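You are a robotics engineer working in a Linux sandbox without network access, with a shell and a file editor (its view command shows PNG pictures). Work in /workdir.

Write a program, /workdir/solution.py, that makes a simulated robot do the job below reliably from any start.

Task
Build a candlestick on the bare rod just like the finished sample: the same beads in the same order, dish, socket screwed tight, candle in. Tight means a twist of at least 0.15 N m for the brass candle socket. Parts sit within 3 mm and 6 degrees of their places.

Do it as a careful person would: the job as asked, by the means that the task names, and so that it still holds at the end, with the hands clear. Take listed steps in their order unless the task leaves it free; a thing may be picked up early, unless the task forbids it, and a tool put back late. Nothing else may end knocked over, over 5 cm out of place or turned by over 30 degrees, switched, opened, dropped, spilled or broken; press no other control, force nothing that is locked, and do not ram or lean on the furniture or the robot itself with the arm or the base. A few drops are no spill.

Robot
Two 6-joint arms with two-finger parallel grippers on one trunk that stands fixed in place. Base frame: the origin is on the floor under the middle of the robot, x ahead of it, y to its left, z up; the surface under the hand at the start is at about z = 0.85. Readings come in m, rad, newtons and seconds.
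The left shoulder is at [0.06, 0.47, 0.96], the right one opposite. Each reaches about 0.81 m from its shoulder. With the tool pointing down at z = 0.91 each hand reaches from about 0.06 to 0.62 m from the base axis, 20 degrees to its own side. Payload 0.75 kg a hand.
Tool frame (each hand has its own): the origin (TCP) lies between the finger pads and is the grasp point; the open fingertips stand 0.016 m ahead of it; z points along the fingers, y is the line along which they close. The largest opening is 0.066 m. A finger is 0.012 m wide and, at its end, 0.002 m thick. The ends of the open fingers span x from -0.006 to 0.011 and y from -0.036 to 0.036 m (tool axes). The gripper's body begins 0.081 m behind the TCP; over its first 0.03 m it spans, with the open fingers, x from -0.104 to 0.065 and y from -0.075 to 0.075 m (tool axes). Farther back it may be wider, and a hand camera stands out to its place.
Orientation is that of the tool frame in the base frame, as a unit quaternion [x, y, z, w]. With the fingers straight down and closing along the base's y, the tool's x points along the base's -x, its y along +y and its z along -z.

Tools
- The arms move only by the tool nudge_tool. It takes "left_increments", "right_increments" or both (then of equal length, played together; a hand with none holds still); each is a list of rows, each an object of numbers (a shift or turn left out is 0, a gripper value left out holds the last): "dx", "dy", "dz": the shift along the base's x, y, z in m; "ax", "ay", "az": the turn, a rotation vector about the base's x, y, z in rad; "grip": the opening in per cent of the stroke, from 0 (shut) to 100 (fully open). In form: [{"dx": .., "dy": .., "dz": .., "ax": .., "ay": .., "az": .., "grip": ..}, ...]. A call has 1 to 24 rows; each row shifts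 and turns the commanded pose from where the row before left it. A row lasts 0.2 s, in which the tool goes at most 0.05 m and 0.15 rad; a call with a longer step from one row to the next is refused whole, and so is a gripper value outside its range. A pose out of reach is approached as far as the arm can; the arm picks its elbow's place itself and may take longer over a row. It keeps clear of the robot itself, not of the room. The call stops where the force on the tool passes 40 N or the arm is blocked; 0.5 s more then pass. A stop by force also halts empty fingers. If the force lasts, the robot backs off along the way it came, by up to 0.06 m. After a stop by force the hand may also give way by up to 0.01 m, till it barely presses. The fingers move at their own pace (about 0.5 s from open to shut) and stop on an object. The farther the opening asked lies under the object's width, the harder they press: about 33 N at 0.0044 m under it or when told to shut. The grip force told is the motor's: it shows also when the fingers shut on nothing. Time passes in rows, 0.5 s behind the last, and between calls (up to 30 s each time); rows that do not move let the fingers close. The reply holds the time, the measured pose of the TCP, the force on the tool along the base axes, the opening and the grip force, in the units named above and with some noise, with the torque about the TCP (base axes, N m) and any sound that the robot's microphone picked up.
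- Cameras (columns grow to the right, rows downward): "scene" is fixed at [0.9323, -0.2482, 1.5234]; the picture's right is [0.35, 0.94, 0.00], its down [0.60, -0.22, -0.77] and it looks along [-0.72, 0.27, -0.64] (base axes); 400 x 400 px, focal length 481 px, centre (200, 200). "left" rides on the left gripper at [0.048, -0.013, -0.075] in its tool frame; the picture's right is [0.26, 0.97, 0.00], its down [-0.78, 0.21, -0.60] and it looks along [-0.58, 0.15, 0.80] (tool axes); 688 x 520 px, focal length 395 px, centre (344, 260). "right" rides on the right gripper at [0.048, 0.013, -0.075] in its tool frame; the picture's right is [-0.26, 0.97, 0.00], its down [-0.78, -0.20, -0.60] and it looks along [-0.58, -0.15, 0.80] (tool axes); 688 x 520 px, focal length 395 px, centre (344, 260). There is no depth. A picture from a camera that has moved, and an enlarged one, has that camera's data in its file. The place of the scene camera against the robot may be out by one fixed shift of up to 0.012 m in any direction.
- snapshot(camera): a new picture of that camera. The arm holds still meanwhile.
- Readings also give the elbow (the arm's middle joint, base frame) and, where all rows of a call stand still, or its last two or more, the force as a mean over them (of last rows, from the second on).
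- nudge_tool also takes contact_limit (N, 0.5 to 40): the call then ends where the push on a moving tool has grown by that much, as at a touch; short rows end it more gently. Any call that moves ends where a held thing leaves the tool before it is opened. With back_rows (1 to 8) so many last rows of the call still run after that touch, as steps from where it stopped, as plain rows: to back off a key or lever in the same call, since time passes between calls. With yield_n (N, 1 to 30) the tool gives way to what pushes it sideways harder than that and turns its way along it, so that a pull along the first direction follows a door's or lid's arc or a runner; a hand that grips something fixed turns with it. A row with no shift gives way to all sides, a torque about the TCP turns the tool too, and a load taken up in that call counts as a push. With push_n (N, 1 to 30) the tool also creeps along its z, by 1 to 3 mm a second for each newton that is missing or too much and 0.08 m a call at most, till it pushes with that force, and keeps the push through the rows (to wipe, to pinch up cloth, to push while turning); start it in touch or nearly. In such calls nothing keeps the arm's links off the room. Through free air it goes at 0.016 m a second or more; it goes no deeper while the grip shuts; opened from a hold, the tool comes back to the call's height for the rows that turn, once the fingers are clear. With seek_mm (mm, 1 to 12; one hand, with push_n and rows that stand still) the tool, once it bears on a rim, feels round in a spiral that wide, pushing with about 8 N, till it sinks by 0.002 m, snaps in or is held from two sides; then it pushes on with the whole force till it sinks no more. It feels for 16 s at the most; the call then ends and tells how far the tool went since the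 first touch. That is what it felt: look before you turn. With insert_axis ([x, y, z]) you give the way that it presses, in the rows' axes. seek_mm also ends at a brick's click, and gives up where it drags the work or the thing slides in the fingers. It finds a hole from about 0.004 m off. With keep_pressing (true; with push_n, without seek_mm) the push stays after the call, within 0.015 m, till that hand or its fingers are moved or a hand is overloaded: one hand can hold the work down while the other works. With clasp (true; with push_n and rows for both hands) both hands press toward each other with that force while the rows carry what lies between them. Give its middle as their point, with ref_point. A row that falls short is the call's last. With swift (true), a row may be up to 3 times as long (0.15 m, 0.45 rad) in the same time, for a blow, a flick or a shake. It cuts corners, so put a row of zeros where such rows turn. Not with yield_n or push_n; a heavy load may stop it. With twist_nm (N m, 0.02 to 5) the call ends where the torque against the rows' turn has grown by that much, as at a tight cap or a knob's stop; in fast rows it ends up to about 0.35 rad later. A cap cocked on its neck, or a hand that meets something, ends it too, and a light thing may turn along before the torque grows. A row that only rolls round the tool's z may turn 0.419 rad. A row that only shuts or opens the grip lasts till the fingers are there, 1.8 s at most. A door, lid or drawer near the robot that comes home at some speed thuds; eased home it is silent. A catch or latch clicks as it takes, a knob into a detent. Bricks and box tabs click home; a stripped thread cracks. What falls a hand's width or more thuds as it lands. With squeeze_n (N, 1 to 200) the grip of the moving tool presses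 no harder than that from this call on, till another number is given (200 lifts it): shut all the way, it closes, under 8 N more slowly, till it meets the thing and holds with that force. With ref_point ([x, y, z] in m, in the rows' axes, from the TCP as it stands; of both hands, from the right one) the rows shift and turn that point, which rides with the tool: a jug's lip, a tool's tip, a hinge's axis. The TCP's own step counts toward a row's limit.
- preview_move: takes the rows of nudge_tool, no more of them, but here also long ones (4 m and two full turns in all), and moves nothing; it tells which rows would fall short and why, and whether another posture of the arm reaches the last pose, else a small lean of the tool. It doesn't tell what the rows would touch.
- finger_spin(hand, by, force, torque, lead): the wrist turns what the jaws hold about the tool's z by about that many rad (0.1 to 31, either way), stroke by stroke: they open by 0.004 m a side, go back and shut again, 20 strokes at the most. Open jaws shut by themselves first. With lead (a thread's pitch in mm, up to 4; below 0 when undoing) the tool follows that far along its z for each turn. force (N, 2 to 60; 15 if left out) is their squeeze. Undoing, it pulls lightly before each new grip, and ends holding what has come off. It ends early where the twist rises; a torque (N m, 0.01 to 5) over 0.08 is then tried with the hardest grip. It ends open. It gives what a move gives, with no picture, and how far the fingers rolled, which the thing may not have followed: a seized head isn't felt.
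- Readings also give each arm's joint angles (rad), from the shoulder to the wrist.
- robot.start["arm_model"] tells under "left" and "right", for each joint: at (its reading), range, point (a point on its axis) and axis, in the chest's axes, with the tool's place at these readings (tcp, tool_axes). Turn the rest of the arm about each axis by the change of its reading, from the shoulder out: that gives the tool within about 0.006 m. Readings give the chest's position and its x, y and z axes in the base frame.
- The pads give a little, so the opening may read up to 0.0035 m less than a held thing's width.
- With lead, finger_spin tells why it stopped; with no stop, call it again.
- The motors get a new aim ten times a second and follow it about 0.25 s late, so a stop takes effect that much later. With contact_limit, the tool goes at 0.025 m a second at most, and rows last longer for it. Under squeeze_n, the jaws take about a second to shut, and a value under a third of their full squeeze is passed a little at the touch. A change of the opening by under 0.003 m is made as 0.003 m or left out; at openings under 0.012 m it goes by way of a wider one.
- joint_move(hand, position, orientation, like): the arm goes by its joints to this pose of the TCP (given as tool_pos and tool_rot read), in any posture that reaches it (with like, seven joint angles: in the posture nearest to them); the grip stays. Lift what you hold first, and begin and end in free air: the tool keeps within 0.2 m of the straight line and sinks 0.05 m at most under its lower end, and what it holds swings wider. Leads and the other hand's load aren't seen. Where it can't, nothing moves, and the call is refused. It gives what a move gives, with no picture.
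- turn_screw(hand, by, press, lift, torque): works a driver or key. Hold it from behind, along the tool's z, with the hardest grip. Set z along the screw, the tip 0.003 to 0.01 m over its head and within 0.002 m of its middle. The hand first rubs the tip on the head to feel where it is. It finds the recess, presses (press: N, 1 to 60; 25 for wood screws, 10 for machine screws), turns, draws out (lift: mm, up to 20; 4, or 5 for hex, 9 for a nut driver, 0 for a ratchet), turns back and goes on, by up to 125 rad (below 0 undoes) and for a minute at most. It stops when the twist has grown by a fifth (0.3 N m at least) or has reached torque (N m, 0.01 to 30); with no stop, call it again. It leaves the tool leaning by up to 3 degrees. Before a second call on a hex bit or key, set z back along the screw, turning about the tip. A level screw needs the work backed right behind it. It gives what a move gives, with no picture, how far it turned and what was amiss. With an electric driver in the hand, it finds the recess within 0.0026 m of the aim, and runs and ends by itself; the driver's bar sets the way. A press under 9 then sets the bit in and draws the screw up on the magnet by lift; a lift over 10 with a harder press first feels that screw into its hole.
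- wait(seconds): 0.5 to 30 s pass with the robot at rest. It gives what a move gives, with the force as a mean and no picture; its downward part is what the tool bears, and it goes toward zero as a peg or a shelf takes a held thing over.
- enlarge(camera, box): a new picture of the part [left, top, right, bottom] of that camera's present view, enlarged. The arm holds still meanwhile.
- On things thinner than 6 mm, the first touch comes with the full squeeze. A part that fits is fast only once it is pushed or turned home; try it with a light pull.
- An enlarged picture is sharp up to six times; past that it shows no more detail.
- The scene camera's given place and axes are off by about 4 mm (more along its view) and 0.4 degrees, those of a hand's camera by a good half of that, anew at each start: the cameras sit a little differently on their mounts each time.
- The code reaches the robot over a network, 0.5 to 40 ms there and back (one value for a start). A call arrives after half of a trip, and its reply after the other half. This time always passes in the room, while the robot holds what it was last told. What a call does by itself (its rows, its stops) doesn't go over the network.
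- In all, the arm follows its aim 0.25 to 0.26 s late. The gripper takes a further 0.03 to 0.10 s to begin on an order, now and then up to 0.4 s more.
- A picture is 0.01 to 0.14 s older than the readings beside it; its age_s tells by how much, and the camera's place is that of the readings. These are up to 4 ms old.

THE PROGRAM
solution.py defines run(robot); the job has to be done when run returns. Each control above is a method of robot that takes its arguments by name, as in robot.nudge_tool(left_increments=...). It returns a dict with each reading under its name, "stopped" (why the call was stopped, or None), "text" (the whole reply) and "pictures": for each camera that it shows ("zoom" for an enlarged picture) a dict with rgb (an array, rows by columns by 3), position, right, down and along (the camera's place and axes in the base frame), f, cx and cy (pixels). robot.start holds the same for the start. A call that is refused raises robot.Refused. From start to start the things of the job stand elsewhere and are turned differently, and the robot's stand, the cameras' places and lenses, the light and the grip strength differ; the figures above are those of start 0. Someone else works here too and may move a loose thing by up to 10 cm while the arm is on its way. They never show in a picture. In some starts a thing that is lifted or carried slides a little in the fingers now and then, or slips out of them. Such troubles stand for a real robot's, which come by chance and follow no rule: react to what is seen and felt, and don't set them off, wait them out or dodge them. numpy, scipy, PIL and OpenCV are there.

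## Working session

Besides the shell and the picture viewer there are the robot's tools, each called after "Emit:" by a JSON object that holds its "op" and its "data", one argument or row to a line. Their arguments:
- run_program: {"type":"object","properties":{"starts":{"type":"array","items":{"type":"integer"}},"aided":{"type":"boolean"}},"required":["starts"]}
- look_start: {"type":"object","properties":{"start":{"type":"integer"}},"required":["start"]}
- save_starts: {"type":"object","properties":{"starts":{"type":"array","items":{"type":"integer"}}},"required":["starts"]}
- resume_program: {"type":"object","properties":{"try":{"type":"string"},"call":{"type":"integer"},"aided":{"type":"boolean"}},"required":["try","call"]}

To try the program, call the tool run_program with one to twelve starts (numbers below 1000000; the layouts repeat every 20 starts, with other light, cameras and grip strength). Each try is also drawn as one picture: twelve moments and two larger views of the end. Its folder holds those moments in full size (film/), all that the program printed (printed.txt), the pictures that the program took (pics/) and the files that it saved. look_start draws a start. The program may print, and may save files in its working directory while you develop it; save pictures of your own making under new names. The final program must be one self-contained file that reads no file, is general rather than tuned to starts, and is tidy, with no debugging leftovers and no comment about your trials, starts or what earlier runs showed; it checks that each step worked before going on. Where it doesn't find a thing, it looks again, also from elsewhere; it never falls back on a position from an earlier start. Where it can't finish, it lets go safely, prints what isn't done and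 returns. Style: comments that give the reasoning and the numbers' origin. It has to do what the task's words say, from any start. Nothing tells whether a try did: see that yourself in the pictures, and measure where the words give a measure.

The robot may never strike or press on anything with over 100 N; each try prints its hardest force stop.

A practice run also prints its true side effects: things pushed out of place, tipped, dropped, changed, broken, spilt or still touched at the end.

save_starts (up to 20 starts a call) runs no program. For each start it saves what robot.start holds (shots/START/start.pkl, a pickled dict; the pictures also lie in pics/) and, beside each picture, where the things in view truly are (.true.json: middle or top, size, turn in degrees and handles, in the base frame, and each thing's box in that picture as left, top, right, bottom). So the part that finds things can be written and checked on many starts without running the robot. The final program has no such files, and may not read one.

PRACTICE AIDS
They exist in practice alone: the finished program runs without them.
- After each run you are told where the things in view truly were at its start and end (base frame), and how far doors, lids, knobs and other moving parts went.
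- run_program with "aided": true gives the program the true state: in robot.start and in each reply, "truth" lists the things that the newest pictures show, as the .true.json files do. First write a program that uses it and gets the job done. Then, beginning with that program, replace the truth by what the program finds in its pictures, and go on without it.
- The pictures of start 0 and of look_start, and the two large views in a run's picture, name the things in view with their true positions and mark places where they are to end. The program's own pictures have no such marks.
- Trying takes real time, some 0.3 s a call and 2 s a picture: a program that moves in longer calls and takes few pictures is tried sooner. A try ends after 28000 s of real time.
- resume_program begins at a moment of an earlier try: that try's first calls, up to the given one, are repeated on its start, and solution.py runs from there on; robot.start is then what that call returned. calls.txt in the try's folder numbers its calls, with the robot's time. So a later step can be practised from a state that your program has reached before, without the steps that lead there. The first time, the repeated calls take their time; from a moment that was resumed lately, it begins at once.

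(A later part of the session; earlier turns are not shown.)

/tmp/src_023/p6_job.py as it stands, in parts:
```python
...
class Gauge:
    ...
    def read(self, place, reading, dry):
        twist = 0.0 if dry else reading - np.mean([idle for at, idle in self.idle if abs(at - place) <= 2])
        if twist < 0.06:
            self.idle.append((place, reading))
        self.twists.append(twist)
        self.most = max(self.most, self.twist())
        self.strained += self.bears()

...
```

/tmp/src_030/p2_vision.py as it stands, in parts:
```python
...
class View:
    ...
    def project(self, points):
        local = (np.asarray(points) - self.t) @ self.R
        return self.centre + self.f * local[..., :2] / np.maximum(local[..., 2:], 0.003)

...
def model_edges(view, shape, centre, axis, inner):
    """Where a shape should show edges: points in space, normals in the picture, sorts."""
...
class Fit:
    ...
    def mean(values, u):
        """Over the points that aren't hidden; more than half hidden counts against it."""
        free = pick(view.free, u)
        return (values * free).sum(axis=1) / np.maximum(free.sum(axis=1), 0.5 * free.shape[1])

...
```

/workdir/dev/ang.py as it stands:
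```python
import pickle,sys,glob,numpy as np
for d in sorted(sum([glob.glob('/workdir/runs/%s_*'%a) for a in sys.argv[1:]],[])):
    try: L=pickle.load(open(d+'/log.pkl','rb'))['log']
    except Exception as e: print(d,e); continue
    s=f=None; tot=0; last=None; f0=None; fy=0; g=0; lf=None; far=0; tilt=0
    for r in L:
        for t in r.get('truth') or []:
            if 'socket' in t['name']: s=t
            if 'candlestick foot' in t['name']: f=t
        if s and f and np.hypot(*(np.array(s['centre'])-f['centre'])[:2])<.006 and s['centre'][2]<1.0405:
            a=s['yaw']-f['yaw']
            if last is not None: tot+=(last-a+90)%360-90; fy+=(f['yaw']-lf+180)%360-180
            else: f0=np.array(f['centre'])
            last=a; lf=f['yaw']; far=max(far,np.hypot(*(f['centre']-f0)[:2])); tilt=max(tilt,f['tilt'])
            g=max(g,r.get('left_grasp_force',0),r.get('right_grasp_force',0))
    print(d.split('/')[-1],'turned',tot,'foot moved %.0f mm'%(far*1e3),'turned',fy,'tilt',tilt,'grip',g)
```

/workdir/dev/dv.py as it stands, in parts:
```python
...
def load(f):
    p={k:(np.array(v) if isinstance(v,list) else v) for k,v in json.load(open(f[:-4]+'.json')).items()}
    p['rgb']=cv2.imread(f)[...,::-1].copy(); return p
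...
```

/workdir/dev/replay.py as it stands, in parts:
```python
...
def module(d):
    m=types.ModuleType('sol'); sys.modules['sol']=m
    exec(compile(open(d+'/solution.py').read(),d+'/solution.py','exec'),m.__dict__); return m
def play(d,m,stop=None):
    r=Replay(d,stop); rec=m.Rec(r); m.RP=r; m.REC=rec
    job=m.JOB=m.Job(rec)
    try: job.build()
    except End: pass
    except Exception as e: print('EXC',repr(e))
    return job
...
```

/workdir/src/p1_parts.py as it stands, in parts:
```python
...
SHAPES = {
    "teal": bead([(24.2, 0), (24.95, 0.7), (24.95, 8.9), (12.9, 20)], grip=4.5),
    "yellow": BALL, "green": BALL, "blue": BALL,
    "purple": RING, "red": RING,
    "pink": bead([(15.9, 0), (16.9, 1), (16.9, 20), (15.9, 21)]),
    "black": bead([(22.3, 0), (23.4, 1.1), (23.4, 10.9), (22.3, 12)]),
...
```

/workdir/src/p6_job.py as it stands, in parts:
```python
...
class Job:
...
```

Emit:
{"op": "run_program", "data": {
  "starts": [49,56,41,42,43,44,45,46,47,48],
  "aided": true
}}

```text
start 49: the program ran to its end; ended at 978 s after 804 calls; force stops 0; side effects: none; picture: runs/037_start49/film.png
truly, at the start (base frame, m): candlestick foot middle [0.303, 0.098, 0.939], turned 9.0 degrees; teal cone bead middle [0.36, -0.174, 0.86], turned -18.0 degrees; yellow ball bead middle [0.298, 0.207, 0.863], turned -8.0 degrees; purple ring bead middle [0.421, -0.015, 0.857], turned -65.0 degrees; pink drum bead middle [0.29, 0.326, 0.861], turned 28.0 degrees; black disc bead middle [0.278, -0.003, 0.856], turned -86.0 degrees; orange spindle bead middle [0.361, 0.201, 0.86], turned -97.0 degrees; green ball bead middle [0.278, -0.139, 0.863], turned -131.0 degrees; grey drip dish middle [0.438, 0.2, 0.855], turned -93.0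 degrees; cream candle middle [0.277, -0.277, 0.89], turned 55.0 degrees; brass candle socket middle [0.334, -0.105, 0.865], turned -121.0 degrees; steel plate middle [0.583, -0.453, 0.864], turned -90.0 degrees; finished sample candlestick middle [0.405, 0.301, 0.98], turned -86.0 degrees; steel plate middle [0.583, -0.452, 0.86], turned -90.0 degrees; clean paper cup middle [0.54, 0.335, 0.892], turned -95.0 degrees; scale tare button middle [0.544, -0.185, 0.869], slid to -0.0 (shut 0.0, open 0.002)
truly, at the end (base frame, m): candlestick foot middle [0.302, 0.101, 0.939], turned 8.0 degrees; teal cone bead middle [0.302, 0.101, 0.884], turned -56.0 degrees; yellow ball bead middle [0.302, 0.101, 0.907], turned -31.0 degrees; purple ring bead middle [0.301, 0.101, 0.927], turned -20.0 degrees; pink drum bead middle [0.302, 0.101, 0.945], turned 69.0 degrees; black disc bead middle [0.302, 0.101, 0.962], turned -52.0 degrees; orange spindle bead middle [0.301, 0.101, 0.978], turned -143.0 degrees; green ball bead middle [0.302, 0.101, 1.001], turned -129.0 degrees; grey drip dish middle [0.301, 0.101, 1.018], turned 157.0 degrees; cream candle middle [0.301, 0.1, 1.07], turned 115.0 degrees; brass candle socket middle [0.302, 0.101, 1.033], turned -161.0 degrees; finished sample candlestick middle [0.405, 0.301, 0.98], turned -86.0 degrees; clean paper cup middle [0.54, 0.335, 0.892], turned -95.0 degrees; candle block middle [0.438, -0.12, 0.862], turned -90.0 degrees; clean paper cup middle [0.55, 0.24, 0.892], turned -40.0 degrees
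truly, parts that move: scale tare button slides from 0 (shut) to 2 (open) mm: -0 at the start, -0 to -0 on the way, -0 at the end
The teal bead is in place.
The yellow bead is in place.
The purple bead is in place.
The pink bead is in place.
The black bead is in place.
The orange bead is in place.
The green bead is in place.
The dish is in place.
The socket is in place.
The candle is in place.
The socket is tight: at least 0.166 N m.

start 56: the program ran to its end; ended at 925 s after 747 calls; force stops 0; side effects: none; picture: runs/037_start56/film.png
truly, at the start (base frame, m): candlestick foot middle [0.375, -0.027, 0.939], turned -97.0 degrees; teal cone bead middle [0.43, -0.305, 0.86], turned 54.0 degrees; yellow ball bead middle [0.309, 0.089, 0.863], turned -88.0 degrees; purple ring bead middle [0.496, -0.099, 0.857], turned -5.0 degrees; pink drum bead middle [0.31, 0.205, 0.861], turned 89.0 degrees; black disc bead middle [0.331, -0.137, 0.856], turned 73.0 degrees; orange spindle bead middle [0.404, 0.083, 0.86], turned -84.0 degrees; green ball bead middle [0.332, -0.318, 0.863], turned -110.0 degrees; grey drip dish middle [0.479, 0.054, 0.855], turned -97.0 degrees; cream candle middle [0.456, -0.405, 0.89], turned -156.0 degrees; brass candle socket middle [0.353, -0.232, 0.865], turned -45.0 degrees; finished sample candlestick middle [0.409, 0.192, 0.98], turned -97.0 degrees; blue ball bead middle [0.406, -0.13, 0.863], turned -90.0 degrees; candle block middle [0.488, -0.22, 0.862], turned -90.0 degrees; red ring bead middle [0.502, -0.02, 0.857], turned -90.0 degrees; clean paper cup middle [0.59, 0.235, 0.892], turned -95.0 degrees
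truly, at the end (base frame, m): candlestick foot middle [0.374, -0.029, 0.939], turned -98.0 degrees; teal cone bead middle [0.375, -0.029, 0.884], turned 118.0 degrees; yellow ball bead middle [0.374, -0.029, 0.907], turned -62.0 degrees; purple ring bead middle [0.375, -0.029, 0.927], turned 8.0 degrees; pink drum bead middle [0.374, -0.029, 0.945], turned 38.0 degrees; black disc bead middle [0.374, -0.029, 0.962], turned 114.0 degrees; orange spindle bead middle [0.374, -0.029, 0.978], turned -140.0 degrees; green ball bead middle [0.374, -0.029, 1.001], turned -45.0 degrees; grey drip dish middle [0.375, -0.03, 1.018], turned -105.0 degrees; cream candle middle [0.375, -0.029, 1.07], turned -75.0 degrees; brass candle socket middle [0.374, -0.029, 1.033], turned -25.0 degrees; finished sample candlestick middle [0.409, 0.192, 0.98], turned -97.0 degrees; blue ball bead middle [0.406, -0.13, 0.863], turned -90.0 degrees; candle block middle [0.488, -0.22, 0.862], turned -90.0 degrees
truly, parts that move: scale tare button slides from 0 (shut) to 2 (open) mm: -0 at the start, -0 to -0 on the way, -0 at the end
The teal bead is in place.
The yellow bead is in place.
The purple bead is in place.
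The pink bead is in place.
The black bead is in place.
The orange bead is in place.
The green bead is in place.
The dish is in place.
The socket is in place.
The candle is in place.
The socket is tight: at least 0.184 N m.

start 41: the program ran to its end; ended at 1076 s after 839 calls; force stops 0; side effects: none; picture: runs/037_start41/film.png
truly, at the start (base frame, m): candlestick foot middle [0.335, 0.068, 0.939], turned -91.0 degrees; teal cone bead middle [0.429, -0.205, 0.86], turned -75.0 degrees; yellow ball bead middle [0.258, 0.221, 0.863], turned 102.0 degrees; purple ring bead middle [0.44, -0.031, 0.857], turned -84.0 degrees; pink drum bead middle [0.295, 0.29, 0.861], turned 147.0 degrees; black disc bead middle [0.288, -0.03, 0.856], turned -90.0 degrees; orange spindle bead middle [0.325, 0.162, 0.86], turned -95.0 degrees; green ball bead middle [0.378, -0.103, 0.863], turned -4.0 degrees; grey drip dish middle [0.433, 0.18, 0.855], turned -115.0 degrees; cream candle middle [0.282, -0.189, 0.89], turned 110.0 degrees; brass candle socket middle [0.332, -0.234, 0.865], turned 13.0 degrees; blue ball bead middle [0.356, -0.03, 0.863], turned -90.0 degrees; candle block middle [0.438, -0.12, 0.862], turned -90.0 degrees; red ring bead middle [0.452, 0.08, 0.857], turned -90.0 degrees; finished sample candlestick middle [0.419, 0.311, 0.98], turned -76.0 degrees; clean paper cup middle [0.55, 0.05, 0.892], turned -80.0 degrees
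truly, at the end (base frame, m): candlestick foot middle [0.334, 0.07, 0.939], turned -90.0 degrees; teal cone bead middle [0.334, 0.07, 0.884], turned -92.0 degrees; yellow ball bead middle [0.333, 0.07, 0.907], turned 165.0 degrees; purple ring bead middle [0.334, 0.07, 0.927], turned -97.0 degrees; pink drum bead middle [0.334, 0.07, 0.945], turned 153.0 degrees; black disc bead middle [0.334, 0.07, 0.962], turned -54.0 degrees; orange spindle bead middle [0.334, 0.069, 0.978], turned -64.0 degrees; green ball bead middle [0.334, 0.07, 1.001], turned 44.0 degrees; grey drip dish middle [0.334, 0.069, 1.018], turned -167.0 degrees; cream candle middle [0.334, 0.07, 1.07], turned 125.0 degrees; brass candle socket middle [0.334, 0.07, 1.033], turned -106.0 degrees; finished sample candlestick middle [0.419, 0.311, 0.98], turned -76.0 degrees; clean paper cup middle [0.54, 0.335, 0.892], turned -95.0 degrees; clean paper cup middle [0.55, 0.24, 0.892], turned -40.0 degrees; candle block middle [0.438, -0.12, 0.862], turned -90.0 degrees
truly, parts that move: scale tare button slides from 0 (shut) to 2 (open) mm: -0 at the start, -0 to -0 on the way, -0 at the end
The teal bead is in place.
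The yellow bead is in place.
The purple bead is in place.
The pink bead is in place.
The black bead is in place.
The orange bead is in place.
The green bead is in place.
The dish is in place.
Setback: stopped in row 6 (right hand): the held thing left the tool; the commanded pose is now the measured one.
Setback: it isn't where it was.
The socket is in place.
The candle is in place.
The socket is tight: at least 0.193 N m.

start 42: the program ran to its end; ended at 924 s after 742 calls; force stops 0; side effects: none; picture: runs/037_start42/film.png
truly, at the start (base frame, m): candlestick foot middle [0.354, 0.037, 0.939], turned -87.0 degrees; teal cone bead middle [0.349, -0.198, 0.86], turned -87.0 degrees; yellow ball bead middle [0.287, 0.149, 0.863], turned -47.0 degrees; purple ring bead middle [0.44, -0.087, 0.857], turned 125.0 degrees; pink drum bead middle [0.249, 0.225, 0.861], turned -59.0 degrees; black disc bead middle [0.291, -0.069, 0.856], turned 178.0 degrees; orange spindle bead middle [0.355, 0.139, 0.86], turned -93.0 degrees; green ball bead middle [0.302, -0.315, 0.863], turned 63.0 degrees; grey drip dish middle [0.444, 0.141, 0.855], turned -89.0 degrees; cream candle middle [0.314, -0.128, 0.89], turned 7.0 degrees; brass candle socket middle [0.393, -0.266, 0.865], turned -164.0 degrees; blue ball bead middle [0.356, -0.08, 0.863], turned -90.0 degrees; finished sample candlestick middle [0.41, 0.256, 0.98], turned -85.0 degrees; candle block middle [0.438, -0.17, 0.862], turned -90.0 degrees; red ring bead middle [0.452, 0.03, 0.857], turned -90.0 degrees; clean paper cup middle [0.55, 0.0, 0.892], turned -80.0 degrees
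truly, at the end (base frame, m): candlestick foot middle [0.35, 0.041, 0.939], turned -84.0 degrees; teal cone bead middle [0.35, 0.042, 0.884], turned -108.0 degrees; yellow ball bead middle [0.35, 0.041, 0.907], turned -74.0 degrees; purple ring bead middle [0.35, 0.041, 0.927], turned 95.0 degrees; pink drum bead middle [0.35, 0.041, 0.945], turned -3.0 degrees; black disc bead middle [0.35, 0.041, 0.962], turned 168.0 degrees; orange spindle bead middle [0.35, 0.041, 0.978], turned -98.0 degrees; green ball bead middle [0.35, 0.041, 1.001], turned 131.0 degrees; grey drip dish middle [0.35, 0.042, 1.018], turned -137.0 degrees; cream candle middle [0.351, 0.041, 1.07], turned 6.0 degrees; brass candle socket middle [0.35, 0.041, 1.033], turned -126.0 degrees; finished sample candlestick middle [0.41, 0.256, 0.98], turned -85.0 degrees; candle block middle [0.438, -0.17, 0.862], turned -90.0 degrees; clean paper cup middle [0.54, 0.285, 0.892], turned -95.0 degrees; blue ball bead middle [0.356, -0.08, 0.863], turned -90.0 degrees; scale tare button middle [0.544, -0.235, 0.869], slid to -0.0 (shut 0.0, open 0.002)
truly, parts that move: scale tare button slides from 0 (shut) to 2 (open) mm: -0 at the start, -0 to -0 on the way, -0 at the end
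The teal bead is in place.
Setback: it isn't where it was.
The yellow bead is in place.
The purple bead is in place.
The pink bead is in place.
The black bead is in place.
The orange bead is in place.
The green bead is in place.
The dish is in place.
The socket is in place.
The candle is in place.
The socket is tight: at least 0.163 N m.

start 43: the program ran to its end; ended at 485 s after 389 calls; force stops 0; side effects: stick dish on the floor; picture: runs/037_start43/film.png
truly, at the start (base frame, m): candlestick foot middle [0.447, -0.078, 0.939], turned -95.0 degrees; teal cone bead middle [0.366, -0.271, 0.86], turned -92.0 degrees; yellow ball bead middle [0.405, 0.023, 0.863], turned -86.0 degrees; purple ring bead middle [0.546, -0.136, 0.857], turned -89.0 degrees; pink drum bead middle [0.383, 0.195, 0.861], turned -56.0 degrees; black disc bead middle [0.363, -0.181, 0.856], turned -87.0 degrees; orange spindle bead middle [0.381, 0.104, 0.86], turned 94.0 degrees; green ball bead middle [0.475, -0.38, 0.863], turned 102.0 degrees; grey drip dish middle [0.488, 0.035, 0.855], turned -103.0 degrees; cream candle middle [0.452, -0.246, 0.89], turned -72.0 degrees; brass candle socket middle [0.543, -0.413, 0.865], turned -52.0 degrees; blue ball bead middle [0.456, -0.18, 0.863], turned -90.0 degrees; finished sample candlestick middle [0.498, 0.14, 0.98], turned -87.0 degrees; candle block middle [0.538, -0.27, 0.862], turned -90.0 degrees; red ring bead middle [0.552, -0.07, 0.857], turned -90.0 degrees; clean paper cup middle [0.65, -0.1, 0.892], turned -80.0 degrees
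truly, at the end (base frame, m): candlestick foot middle [0.39, -0.097, 0.939], turned -93.0 degrees; teal cone bead middle [0.39, -0.097, 0.884], turned -9.0 degrees; yellow ball bead middle [0.389, -0.097, 0.907], turned -25.0 degrees; purple ring bead middle [0.389, -0.097, 0.927], turned -83.0 degrees; pink drum bead middle [0.389, -0.097, 0.945], turned -126.0 degrees; black disc bead middle [0.389, -0.097, 0.962], turned -116.0 degrees; orange spindle bead middle [0.389, -0.097, 0.978], turned 82.0 degrees; green ball bead middle [0.389, -0.097, 1.001], turned -179.0 degrees; cream candle middle [0.452, -0.246, 0.89], turned -72.0 degrees; brass candle socket middle [0.543, -0.413, 0.865], turned -52.0 degrees; blue ball bead middle [0.456, -0.18, 0.863], turned -90.0 degrees; finished sample candlestick middle [0.498, 0.14, 0.98], turned -87.0 degrees; candle block middle [0.538, -0.27, 0.862], turned -90.0 degrees
truly, parts that move: scale tare button slides from 0 (shut) to 2 (open) mm: -0 at the start, -0 to -0 on the way, -0 at the end
The teal bead is in place.
Setback: stopped in row 5 (right hand): the held thing left the tool; the commanded pose is now the measured one.
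The yellow bead is in place.
The purple bead is in place.
The pink bead is in place.
The black bead is in place.
The orange bead is in place.
The green bead is in place.
Stopped: the dish can't be found. Not done: dish, socket, candle.

start 44: the program ran to its end; ended at 1119 s after 914 calls; force stops 0; side effects: none; picture: runs/037_start44/film.png
truly, at the start (base frame, m): candlestick foot middle [0.32, -0.03, 0.939], turned -97.0 degrees; teal cone bead middle [0.312, -0.348, 0.86], turned -11.0 degrees; yellow ball bead middle [0.274, 0.245, 0.863], turned 101.0 degrees; purple ring bead middle [0.471, -0.152, 0.857], turned -83.0 degrees; pink drum bead middle [0.379, 0.116, 0.861], turned 168.0 degrees; black disc bead middle [0.279, -0.136, 0.856], turned -93.0 degrees; orange spindle bead middle [0.292, 0.091, 0.86], turned -97.0 degrees; green ball bead middle [0.267, -0.213, 0.863], turned -6.0 degrees; grey drip dish middle [0.446, 0.101, 0.854], turned -4.0 degrees; cream candle middle [0.295, -0.274, 0.89], turned -43.0 degrees; brass candle socket middle [0.405, -0.297, 0.865], turned 151.0 degrees; finished sample candlestick middle [0.404, 0.215, 0.98], turned -75.0 degrees; blue ball bead middle [0.356, -0.13, 0.863], turned -90.0 degrees; red ring bead middle [0.452, -0.02, 0.857], turned -90.0 degrees; candle block middle [0.438, -0.22, 0.862], turned -90.0 degrees; clean paper cup middle [0.54, 0.235, 0.892], turned -95.0 degrees
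truly, at the end (base frame, m): candlestick foot middle [0.318, -0.042, 0.939], turned -111.0 degrees; teal cone bead middle [0.317, -0.043, 0.884], turned -6.0 degrees; yellow ball bead middle [0.317, -0.042, 0.907], turned 127.0 degrees; purple ring bead middle [0.317, -0.042, 0.927], turned -89.0 degrees; pink drum bead middle [0.317, -0.042, 0.945], turned 82.0 degrees; black disc bead middle [0.318, -0.042, 0.962], turned -55.0 degrees; orange spindle bead middle [0.318, -0.043, 0.978], turned -87.0 degrees; green ball bead middle [0.317, -0.042, 1.001], turned 27.0 degrees; grey drip dish middle [0.317, -0.043, 1.018], turned -73.0 degrees; cream candle middle [0.318, -0.042, 1.07], turned 10.0 degrees; brass candle socket middle [0.318, -0.042, 1.033], turned 88.0 degrees; finished sample candlestick middle [0.404, 0.215, 0.98], turned -75.0 degrees; candle block middle [0.438, -0.22, 0.862], turned -90.0 degrees; blue ball bead middle [0.356, -0.13, 0.863], turned -90.0 degrees; scale tare button middle [0.544, -0.285, 0.869], slid to -0.0 (shut 0.0, open 0.002); clean paper cup middle [0.54, 0.235, 0.892], turned -95.0 degrees
truly, parts that move: scale tare button slides from 0 (shut) to 2 (open) mm: -0 at the start, -0 to -0 on the way, -0 at the end
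The teal bead is in place.
The yellow bead is in place.
The purple bead is in place.
The pink bead is in place.
The black bead is in place.
The orange bead is in place.
The green bead is in place.
Setback: stopped in row 9 (left hand): the held thing left the tool; the commanded pose is now the measured one.
The dish is in place.
The socket is in place.
The candle is in place.
Not confirmed: the socket is as tight as the fingers can turn it; only 0.140 N m are sure.

start 45: the program ran to its end; ended at 1038 s after 842 calls; force stops 0; side effects: none; picture: runs/037_start45/film.png
truly, at the start (base frame, m): candlestick foot middle [0.399, -0.013, 0.939], turned -88.0 degrees; teal cone bead middle [0.403, -0.217, 0.86], turned -94.0 degrees; yellow ball bead middle [0.308, 0.111, 0.863], turned 101.0 degrees; purple ring bead middle [0.497, -0.132, 0.857], turned 38.0 degrees; pink drum bead middle [0.322, 0.177, 0.861], turned 158.0 degrees; black disc bead middle [0.321, -0.129, 0.856], turned 95.0 degrees; orange spindle bead middle [0.379, 0.088, 0.86], turned -77.0 degrees; green ball bead middle [0.481, -0.317, 0.863], turned -12.0 degrees; grey drip dish middle [0.475, 0.101, 0.855], turned -102.0 degrees; cream candle middle [0.319, -0.279, 0.89], turned 117.0 degrees; brass candle socket middle [0.382, -0.295, 0.865], turned -65.0 degrees; finished sample candlestick middle [0.422, 0.211, 0.98], turned -81.0 degrees; blue ball bead middle [0.406, -0.13, 0.863], turned -90.0 degrees; red ring bead middle [0.502, -0.02, 0.857], turned -90.0 degrees; candle block middle [0.488, -0.22, 0.862], turned -90.0 degrees; clean paper cup middle [0.59, 0.235, 0.892], turned -95.0 degrees
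truly, at the end (base frame, m): candlestick foot middle [0.398, -0.021, 0.939], turned -95.0 degrees; teal cone bead middle [0.397, -0.021, 0.884], turned -115.0 degrees; yellow ball bead middle [0.397, -0.021, 0.907], turned 98.0 degrees; purple ring bead middle [0.397, -0.021, 0.927], turned 25.0 degrees; pink drum bead middle [0.397, -0.021, 0.945], turned 104.0 degrees; black disc bead middle [0.397, -0.021, 0.962], turned 100.0 degrees; orange spindle bead middle [0.397, -0.021, 0.978], turned -116.0 degrees; green ball bead middle [0.397, -0.021, 1.001], turned -26.0 degrees; grey drip dish middle [0.397, -0.021, 1.018], turned -137.0 degrees; cream candle middle [0.398, -0.02, 1.07], turned 169.0 degrees; brass candle socket middle [0.398, -0.021, 1.033], turned -146.0 degrees; finished sample candlestick middle [0.422, 0.211, 0.98], turned -81.0 degrees; candle block middle [0.488, -0.22, 0.862], turned -90.0 degrees; blue ball bead middle [0.406, -0.13, 0.863], turned -90.0 degrees
truly, parts that move: scale tare button slides from 0 (shut) to 2 (open) mm: -0 at the start, -0 to -0 on the way, -0 at the end
The teal bead is in place.
The yellow bead is in place.
The purple bead is in place.
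The pink bead is in place.
The black bead is in place.
The orange bead is in place.
The green bead is in place.
The dish is in place.
Setback: it isn't where it was.
Setback: it isn't where it was.
The socket is in place.
The candle is in place.
The socket is tight: at least 0.163 N m.

start 46: the program ran to its end; ended at 973 s after 765 calls; force stops 0; side effects: none; picture: runs/037_start46/film.png
truly, at the start (base frame, m): candlestick foot middle [0.445, 0.08, 0.939], turned -90.0 degrees; teal cone bead middle [0.427, -0.1, 0.86], turned 12.0 degrees; yellow ball bead middle [0.359, 0.053, 0.863], turned -134.0 degrees; purple ring bead middle [0.376, 0.204, 0.857], turned -1.0 degrees; pink drum bead middle [0.407, 0.274, 0.861], turned -7.0 degrees; black disc bead middle [0.397, -0.026, 0.856], turned -91.0 degrees; orange spindle bead middle [0.448, 0.189, 0.86], turned -75.0 degrees; green ball bead middle [0.544, -0.25, 0.863], turned -71.0 degrees; grey drip dish middle [0.534, 0.193, 0.855], turned -89.0 degrees; cream candle middle [0.398, -0.217, 0.89], turned 15.0 degrees; brass candle socket middle [0.428, -0.162, 0.865], turned 29.0 degrees; blue ball bead middle [0.456, -0.03, 0.863], turned -90.0 degrees; finished sample candlestick middle [0.509, 0.31, 0.98], turned -77.0 degrees; candle block middle [0.538, -0.12, 0.862], turned -90.0 degrees; red ring bead middle [0.552, 0.08, 0.857], turned -90.0 degrees; clean paper cup middle [0.64, 0.145, 0.892], turned -125.0 degrees
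truly, at the end (base frame, m): candlestick foot middle [0.448, 0.077, 0.939], turned -96.0 degrees; teal cone bead middle [0.448, 0.076, 0.884], turned 17.0 degrees; yellow ball bead middle [0.448, 0.076, 0.907], turned -149.0 degrees; purple ring bead middle [0.448, 0.077, 0.927], turned -36.0 degrees; pink drum bead middle [0.448, 0.076, 0.945], turned -52.0 degrees; black disc bead middle [0.448, 0.076, 0.962], turned -117.0 degrees; orange spindle bead middle [0.448, 0.076, 0.978], turned -120.0 degrees; green ball bead middle [0.448, 0.076, 1.001], turned -85.0 degrees; grey drip dish middle [0.448, 0.077, 1.018], turned -135.0 degrees; cream candle middle [0.449, 0.076, 1.07], turned 44.0 degrees; brass candle socket middle [0.448, 0.077, 1.033], turned 26.0 degrees; finished sample candlestick middle [0.509, 0.31, 0.98], turned -77.0 degrees
truly, parts that move: scale tare button slides from 0 (shut) to 2 (open) mm: -0 at the start, -0 to -0 on the way, -0 at the end
The teal bead is in place.
The yellow bead is in place.
The purple bead is in place.
The pink bead is in place.
The black bead is in place.
The orange bead is in place.
The green bead is in place.
The dish is in place.
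The socket is in place.
The candle is in place.
The socket is tight: at least 0.167 N m.

start 47: the program ran to its end; ended at 989 s after 785 calls; force stops 0; side effects: none; picture: runs/037_start47/film.png
truly, at the start (base frame, m): candlestick foot middle [0.406, -0.045, 0.939], turned -94.0 degrees; teal cone bead middle [0.357, -0.311, 0.86], turned -25.0 degrees; yellow ball bead middle [0.399, 0.051, 0.863], turned 32.0 degrees; purple ring bead middle [0.473, -0.158, 0.857], turned -100.0 degrees; pink drum bead middle [0.503, 0.06, 0.861], turned -13.0 degrees; black disc bead middle [0.35, -0.189, 0.856], turned -88.0 degrees; orange spindle bead middle [0.303, -0.109, 0.86], turned 108.0 degrees; green ball bead middle [0.504, -0.342, 0.863], turned -44.0 degrees; grey drip dish middle [0.306, 0.162, 0.854], turned 88.0 degrees; cream candle middle [0.454, -0.429, 0.89], turned -119.0 degrees; brass candle socket middle [0.329, -0.458, 0.865], turned -165.0 degrees; blue ball bead middle [0.406, -0.18, 0.863], turned -90.0 degrees; finished sample candlestick middle [0.45, 0.166, 0.98], turned -76.0 degrees; candle block middle [0.488, -0.27, 0.862], turned -90.0 degrees; red ring bead middle [0.502, -0.07, 0.857], turned -90.0 degrees; clean paper cup middle [0.6, -0.1, 0.892], turned -80.0 degrees
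truly, at the end (base frame, m): candlestick foot middle [0.404, -0.049, 0.939], turned -96.0 degrees; teal cone bead middle [0.404, -0.049, 0.884], turned 56.0 degrees; yellow ball bead middle [0.404, -0.049, 0.907], turned -3.0 degrees; purple ring bead middle [0.404, -0.049, 0.927], turned -70.0 degrees; pink drum bead middle [0.404, -0.048, 0.945], turned -74.0 degrees; black disc bead middle [0.404, -0.049, 0.962], turned -37.0 degrees; orange spindle bead middle [0.404, -0.049, 0.978], turned 118.0 degrees; green ball bead middle [0.404, -0.049, 1.001], turned 75.0 degrees; grey drip dish middle [0.405, -0.049, 1.018], turned 88.0 degrees; cream candle middle [0.405, -0.049, 1.07], turned -39.0 degrees; brass candle socket middle [0.404, -0.049, 1.033], turned 177.0 degrees; finished sample candlestick middle [0.45, 0.166, 0.98], turned -76.0 degrees; blue ball bead middle [0.406, -0.18, 0.863], turned -90.0 degrees; candle block middle [0.488, -0.27, 0.862], turned -90.0 degrees
truly, parts that move: scale tare button slides from 0 (shut) to 2 (open) mm: -0 at the start, -0 to -0 on the way, -0 at the end
The teal bead is in place.
The yellow bead is in place.
The purple bead is in place.
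The pink bead is in place.
Setback: it isn't where it was.
The black bead is in place.
The orange bead is in place.
The green bead is in place.
The dish is in place.
The socket is in place.
The candle is in place.
The socket is tight: at least 0.197 N m.

start 48: the program ran to its end; ended at 1064 s after 872 calls; force stops 0; side effects: none; picture: runs/037_start48/film.png
truly, at the start (base frame, m): candlestick foot middle [0.405, -0.032, 0.939], turned -95.0 degrees; teal cone bead middle [0.327, -0.287, 0.86], turned -30.0 degrees; yellow ball bead middle [0.317, 0.106, 0.863], turned -129.0 degrees; purple ring bead middle [0.474, -0.134, 0.857], turned -86.0 degrees; pink drum bead middle [0.318, 0.187, 0.861], turned -104.0 degrees; black disc bead middle [0.303, 0.014, 0.856], turned 1.0 degrees; orange spindle bead middle [0.406, 0.079, 0.86], turned -94.0 degrees; green ball bead middle [0.39, -0.384, 0.863], turned 0.0 degrees; grey drip dish middle [0.487, 0.076, 0.855], turned -82.0 degrees; cream candle middle [0.335, -0.168, 0.89], turned -72.0 degrees; brass candle socket middle [0.371, -0.222, 0.865], turned -99.0 degrees; finished sample candlestick middle [0.443, 0.188, 0.98], turned -83.0 degrees; blue ball bead middle [0.406, -0.13, 0.863], turned -90.0 degrees; candle block middle [0.488, -0.22, 0.862], turned -90.0 degrees; red ring bead middle [0.502, -0.02, 0.857], turned -90.0 degrees; clean paper cup middle [0.59, 0.045, 0.892], turned -125.0 degrees
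truly, at the end (base frame, m): candlestick foot middle [0.404, -0.051, 0.939], turned -116.0 degrees; teal cone bead middle [0.405, -0.051, 0.884], turned 23.0 degrees; yellow ball bead middle [0.404, -0.05, 0.907], turned -165.0 degrees; purple ring bead middle [0.405, -0.051, 0.927], turned -145.0 degrees; pink drum bead middle [0.404, -0.051, 0.945], turned -91.0 degrees; black disc bead middle [0.404, -0.051, 0.962], turned 4.0 degrees; orange spindle bead middle [0.404, -0.051, 0.978], turned -156.0 degrees; green ball bead middle [0.404, -0.051, 1.001], turned 59.0 degrees; grey drip dish middle [0.404, -0.052, 1.018], turned -116.0 degrees; cream candle middle [0.404, -0.05, 1.07], turned -28.0 degrees; brass candle socket middle [0.404, -0.051, 1.033], turned 171.0 degrees; finished sample candlestick middle [0.443, 0.188, 0.98], turned -83.0 degrees; candle block middle [0.488, -0.22, 0.862], turned -90.0 degrees; blue ball bead middle [0.406, -0.13, 0.863], turned -90.0 degrees
truly, parts that move: scale tare button slides from 0 (shut) to 2 (open) mm: -0 at the start, -0 to -0 on the way, -0 at the end
The teal bead is in place.
The yellow bead is in place.
The purple bead is in place.
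The pink bead is in place.
The black bead is in place.
The orange bead is in place.
The green bead is in place.
The dish is in place.
The socket is in place.
The candle is in place.
The socket is tight: at least 0.162 N m.
```

```bash
cd /workdir; sed -n '/DONE green/,$p' runs/037_start43/log.txt | cut -c1-170 | head -70; python3 dev/ang.py 037
```

```text
DONE green 325 404.3
pick dish right yaw 0.17 tilt 0.70 [487.7  33.4 854.1] (array([-0., -0., -0.]), np.float64(1.0)) 2 miss 0.84
   width 55.3 of 55.7 [1.  1.3 0.3]
   load sup 0.71 [-6.3 -2.   4.7] lean 0.132
   part sup 0.71 seen 1.00 top sup 0.88 seen 1.00 [0.6 0.1 0.6] [1.  0.8 1.1] d [ 6.2  3.3 34.3]
   part sup 0.22 seen 0.55 top sup 1.00 seen 1.00 [ 0.2 -0.1  0.5] [5.  2.  3.1] d [ 6.3  3.  34.4]
   top [0.5 0.1 0.6]
   lined up [-0.3 -0.6  4.5]
   enter 0 [-0.1  0.1  2. ]
   enter 1 [-0.   0.1  1.9]
   enter 2 [ 1.   1.5 -3.9]
   depth 12 lag -4.7 [-1.6 -2.   4.5]
   seated sup 0.22 seen 1.00 inside 0.00 [ 0.1 -0.   0.4] lean 0.001
   seated sup 0.06 seen 1.00 inside 0.53 [-0.3  0.2  0.7] lean 0.000
   seated sup 0.07 seen 1.00 inside 0.50 [ 0.3 -0.3 -0.7] lean 0.001
  find dish [173.6 356.5 854.1] [  0.   0. 100.] merit 0.20
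  find dish [173.1  39.2 854.1] [  0.   0. 100.] merit 0.16
  find dish [174.  144.2 854.1] [  0.   0. 100.] merit 0.11
   seated sup 0.26 seen 1.00 inside 0.00 [0.3 0.1 0.2] lean 0.000
  find dish [147.9 249.4 854.1] [  0.   0. 100.] merit 0.20
  find dish [147.6 122.4 854.1] [  0.   0. 100.] merit 0.11
  find dish [151.4 210.9 854.1] [  0.   0. 100.] merit 0.06
   seated sup 0.21 seen 1.00 inside 0.00 [-0.   0.1 -0. ] lean 0.000
  find dish [155.2 -50.1 854.1] [  0.   0. 100.] merit 0.12
  find dish [ 150.4 -126.   854.1] [  0.   0. 100.] merit 0.06
  find dish [ 155.2 -166.2  854.1] [  0.   0. 100.] merit 0.06
   seated sup 0.44 seen 1.00 inside 0.00 [ 0.4  0.4 -0.6] lean 0.000
  find dish [149.1 355.1 854.1] [  0.   0. 100.] merit 0.20
  find dish [149.  238.6 854.1] [  0.   0. 100.] merit 0.14
  find dish [149.4 303.7 854.1] [  0.   0. 100.] merit 0.12
   seated sup 0.15 seen 1.00 inside 0.00 [-0.6  0.1 -0.6] lean 0.000
  find dish [ 146.  -266.   854.1] [  0.   0. 100.] merit 0.18
  find dish [ 146.8 -127.8  854.1] [  0.   0. 100.] merit 0.18
  find dish [ 149.5 -240.4  854.1] [  0.   0. 100.] merit 0.06
   seated sup 0.32 seen 1.00 inside 0.00 [-0.1 -0.2 -0.6] lean 0.001
  find dish [ 148.2 -202.4  854.1] [  0.   0. 100.] merit 0.24
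  find dish [ 148.2 -358.2  854.1] [  0.   0. 100.] merit 0.21
  find dish [ 148.1 -233.9  854.1] [  0.   0. 100.] merit 0.16
   seated sup 0.00 seen 0.00 inside 0.00 [0. 0. 0.] lean 0.000
  find dish [153.3  76.3 854.1] [  0.   0. 100.] merit 0.15
  find dish [148.5  50.  854.1] [  0.   0. 100.] merit 0.11
  find dish [148.5 116.1 854.1] [  0.   0. 100.] merit 0.11
Traceback (most recent call last):
  File "solution.py", line 2286, in run
    job.build()
    ~~~~~~~~~^^
  File "solution.py", line 2270, in build
    self.persist(self.put_on, self.to_do[0], tries=10)
    ~~~~~~~~~~~~^^^^^^^^^^^^^^^^^^^^^^^^^^^^^^^^^^^^^^
  File "solution.py", line 2232, in persist
    return step(*arguments)
  File "solution.py", line 2251, in put_on
    if not self.locate(kind):
           ~~~~~~~~~~~^^^^^^
  File "solution.py", line 1683, in locate
    raise GiveUp("the %s can't be found" % name_of(kind))
<run_path>.GiveUp: the dish can't be found

real 353 s cpu 14
037_start41 turned 2197.0 foot moved 3 mm turned 1.0 tilt 1 grip 34.0
037_start42 turned 2191.0 foot moved 6 mm turned 3.0 tilt 0 grip 29.8
037_start43 turned 0 foot moved 0 mm turned 0 tilt 0 grip 0
037_start44 turned 2201.0 foot moved 13 mm turned -14.0 tilt 1 grip 21.7
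037_start45 turned 2196.0 foot moved 8 mm turned -7.0 tilt 0 grip 28.8
037_start46 turned 2189.0 foot moved 5 mm turned -6.0 tilt 1 grip 33.6
037_start47 turned 2189.0 foot moved 4 mm turned -2.0 tilt 0 grip 33.7
037_start48 turned 2204.0 foot moved 18 mm turned -21.0 tilt 1 grip 33.7
037_start49 turned 2200.0 foot moved 3 mm turned -1.0 tilt 0 grip 23.9
037_start56 turned 2194.0 foot moved 3 mm turned -2.0 tilt 0 grip 31.7
```

View /workdir/runs/037_start43/film.png

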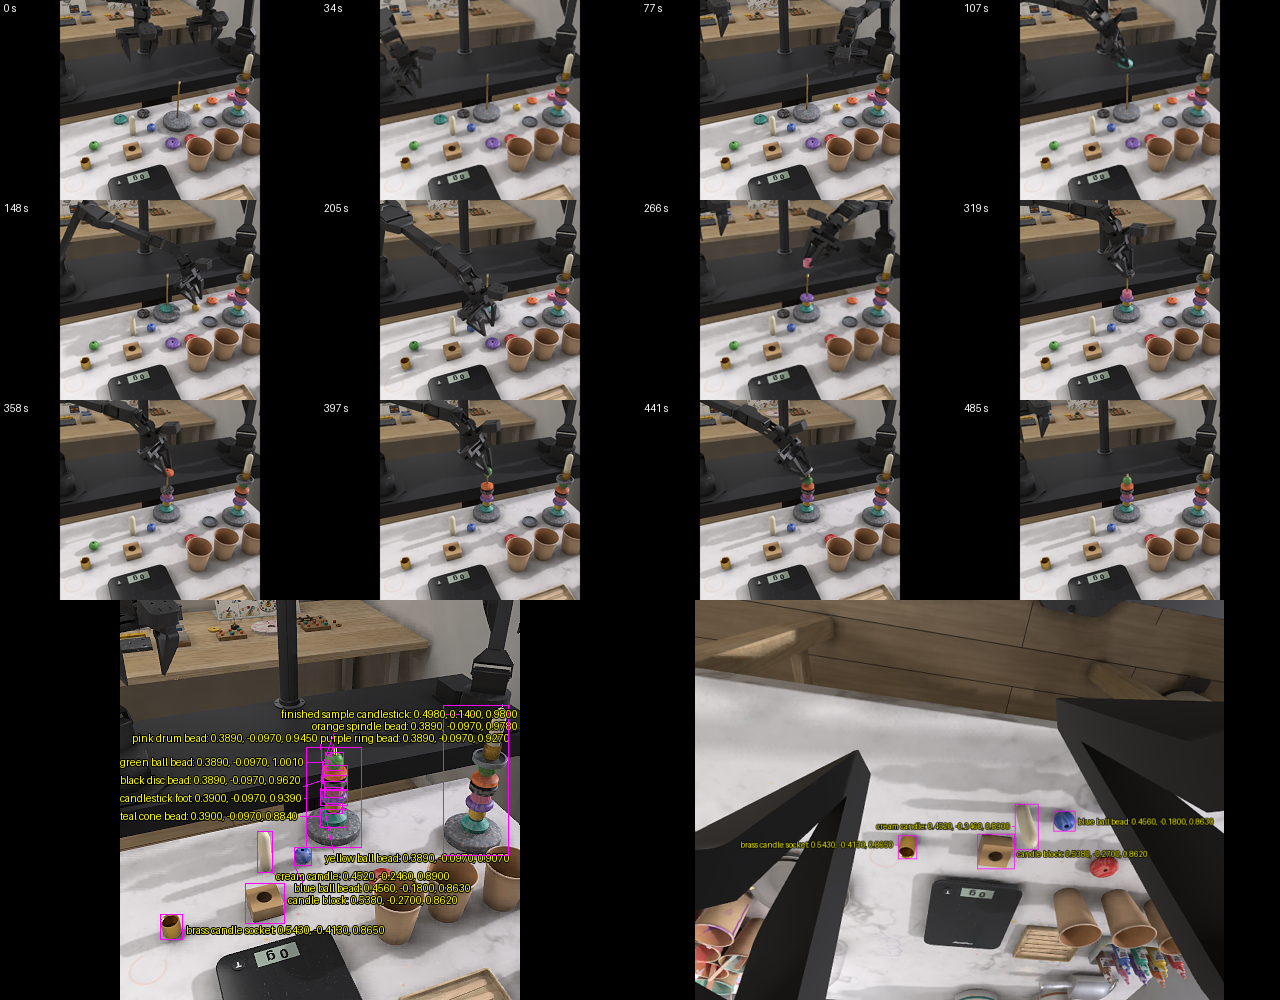

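```bash
cd /workdir && cat > dev/k13.py <<'E'
exec(open('/workdir/dev/replay.py').read().split("if __name__")[0])
d='/workdir/runs/'+sys.argv[1]; m=module(d); K=sys.argv[2]
fl=m.Job.fit_load; ims=[]; S=[]
def f(self,arm,view,*a):
    fit=fl(self,arm,view,*a); kind=arm.load.kind
    if kind==K:
        X,N,so=m.model_edges(view,m.SHAPES[kind],fit.centre,fit.axis,True)
        U=view.project(X); c=U.mean(0).round().astype(int); r=int(np.ptp(U,axis=0).max()*.8)
        im=cv2.copyMakeBorder((np.clip(view.rgb,0,1)**.7*255).astype(np.uint8),r,r,r,r,0)[c[1]:c[1]+2*r,c[0]:c[0]+2*r]; z=600/(2*r); im=cv2.resize(im,(600,600),interpolation=cv2.INTER_CUBIC)
        for u in U: cv2.circle(im,tuple(((u-c+r+.5)*z).round().astype(int)),2,(255,0,0),-1)
        t=m.REC.truth[kind]
        ims.append(im); print(m.RP.i,m.RP.file[-14:],'%.2f %.2f hole %.2f'%(fit.support,fit.seen,fit.hole),fit.centre*1e3,fit.axis*100,t['centre'],t['tilt'])
        S.append((view,fit,arm.p+arm.R@arm.load.centre,arm.R@arm.load.axis))
    return fit
m.Job.fit_load=f
job=play(d,m)
cv2.imwrite('/workdir/dev/m.png',np.hstack(ims[-3:])[...,::-1])
L=m.RP.L
for r in L[int(sys.argv[3]):int(sys.argv[4])] if len(sys.argv)>3 else []:
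    t=[(x['centre'],x['tilt']) for x in r.get('truth') or [] if 'drip' in x['name']]
    print(r['n'],r['call'],len(r['args'].get('right_increments',[])),r.get('clock'),r.get('right_tool_pos'),r.get('right_gripper_width'),r.get('stopped'),t)
E
OMP_NUM_THREADS=1 timeout 500 python3 dev/k13.py 037_start43 dish 334 360 2>&1 | tail -40
```

```text
The teal bead is in place.
Setback: stopped in row 5 (right hand): the held thing left the tool; the commanded pose is now the measured one.
The yellow bead is in place.
The purple bead is in place.
The pink bead is in place.
The black bead is in place.
The orange bead is in place.
The green bead is in place.
344 /372_right.png 0.53 1.00 hole 1.00 [ 391.3  -99.1 1062.3] [  0.7  -0.2 100. ] [0.389, -0.098, 1.062] 0
344 /372_right.png 0.71 1.00 hole 1.00 [ 396.9  -95.  1062.7] [ 8.1  9.8 99.2] [0.389, -0.098, 1.062] 0
345 s/373_zoom.png 0.22 0.55 hole 1.00 [ 396.6  -95.6 1062.7] [ 8.  10.  99.2] [0.389, -0.098, 1.062] 0
EXC GiveUp("the dish can't be found")
335 nudge_tool 2 418.5 [0.4842, 0.0278, 0.873] 0.0658 None [([0.488, 0.035, 0.855], 0)]
336 nudge_tool 2 419.4 [0.4813, 0.0275, 0.8721] 0.0658 None [([0.488, 0.035, 0.855], 0)]
337 nudge_tool 1 420.1 [0.4861, 0.0278, 0.8675] 0.0658 None [([0.488, 0.035, 0.855], 0)]
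338 nudge_tool 1 421.5 [0.4873, 0.0296, 0.8687] 0.0553 None [([0.488, 0.036, 0.855], 0)]
339 wait 0 422.5 [0.4873, 0.0297, 0.8687] 0.0553 None [([0.488, 0.036, 0.855], 0)]
340 nudge_tool 5 424.0 [0.4858, 0.0283, 0.8976] 0.0553 None [([0.486, 0.034, 0.883], 1)]
341 nudge_tool 22 429.0 [0.3881, -0.1022, 1.0875] 0.0553 None [([0.389, -0.098, 1.07], 0)]
342 nudge_tool 3 430.1 [0.3886, -0.1026, 1.0798] 0.0553 None [([0.389, -0.098, 1.062], 0)]
343 wait 0 431.1 [0.3886, -0.1027, 1.0793] 0.0553 None [([0.389, -0.098, 1.062], 0)]
344 snapshot 0 None None None None [([0.389, -0.098, 1.062], 0)]
345 enlarge 0 None None None None [([0.389, -0.098, 1.062], 0)]
346 nudge_tool 7 433.1 [0.3818, -0.1075, 1.0634] 0.0553 None [([0.383, -0.1, 1.046], 6)]
347 nudge_tool 3 434.3 [0.383, -0.1094, 1.054] 0.0553 None [([0.384, -0.102, 1.037], 7)]
348 nudge_tool 2 435.2 [0.3823, -0.1105, 1.051] 0.0553 None [([0.383, -0.103, 1.033], 7)]
349 nudge_tool 2 436.1 [0.3833, -0.1101, 1.0517] 0.0553 None [([0.384, -0.102, 1.034], 7)]
350 nudge_tool 2 437.0 [0.3828, -0.1097, 1.0514] 0.0553 None [([0.383, -0.102, 1.034], 7)]
351 nudge_tool 5 438.6 [0.383, -0.109, 1.0489] 0.0553 None [([0.384, -0.101, 1.032], 7)]
352 nudge_tool 2 439.5 [0.3831, -0.109, 1.0488] 0.0553 None [([0.384, -0.101, 1.032], 8)]
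353 nudge_tool 3 440.6 [0.3842, -0.1077, 1.0431] 0.0553 None [([0.385, -0.1, 1.028], 46)]
354 snapshot 0 None None None None [([0.385, -0.1, 1.028], 46)]
355 nudge_tool 3 441.7 [0.3837, -0.1106, 1.0305] 0.0552 None [([0.384, -0.103, 1.015], 60)]
356 nudge_tool 1 443.3 [0.3839, -0.1111, 1.0303] 0.0659 None [([0.161, -0.198, 0.586], 51)]
357 nudge_tool 5 444.8 [0.3535, -0.1491, 1.028] 0.0659 None [([0.105, -0.235, 0.026], 59)]
358 wait 0 445.8 [0.3532, -0.1494, 1.0279] 0.0659 None [([0.105, -0.235, 0.026], 59)]
359 snapshot 0 None None None None [([0.105, -0.235, 0.026], 59)]
360 snapshot 0 None None None None [([0.105, -0.235, 0.026], 59)]
```

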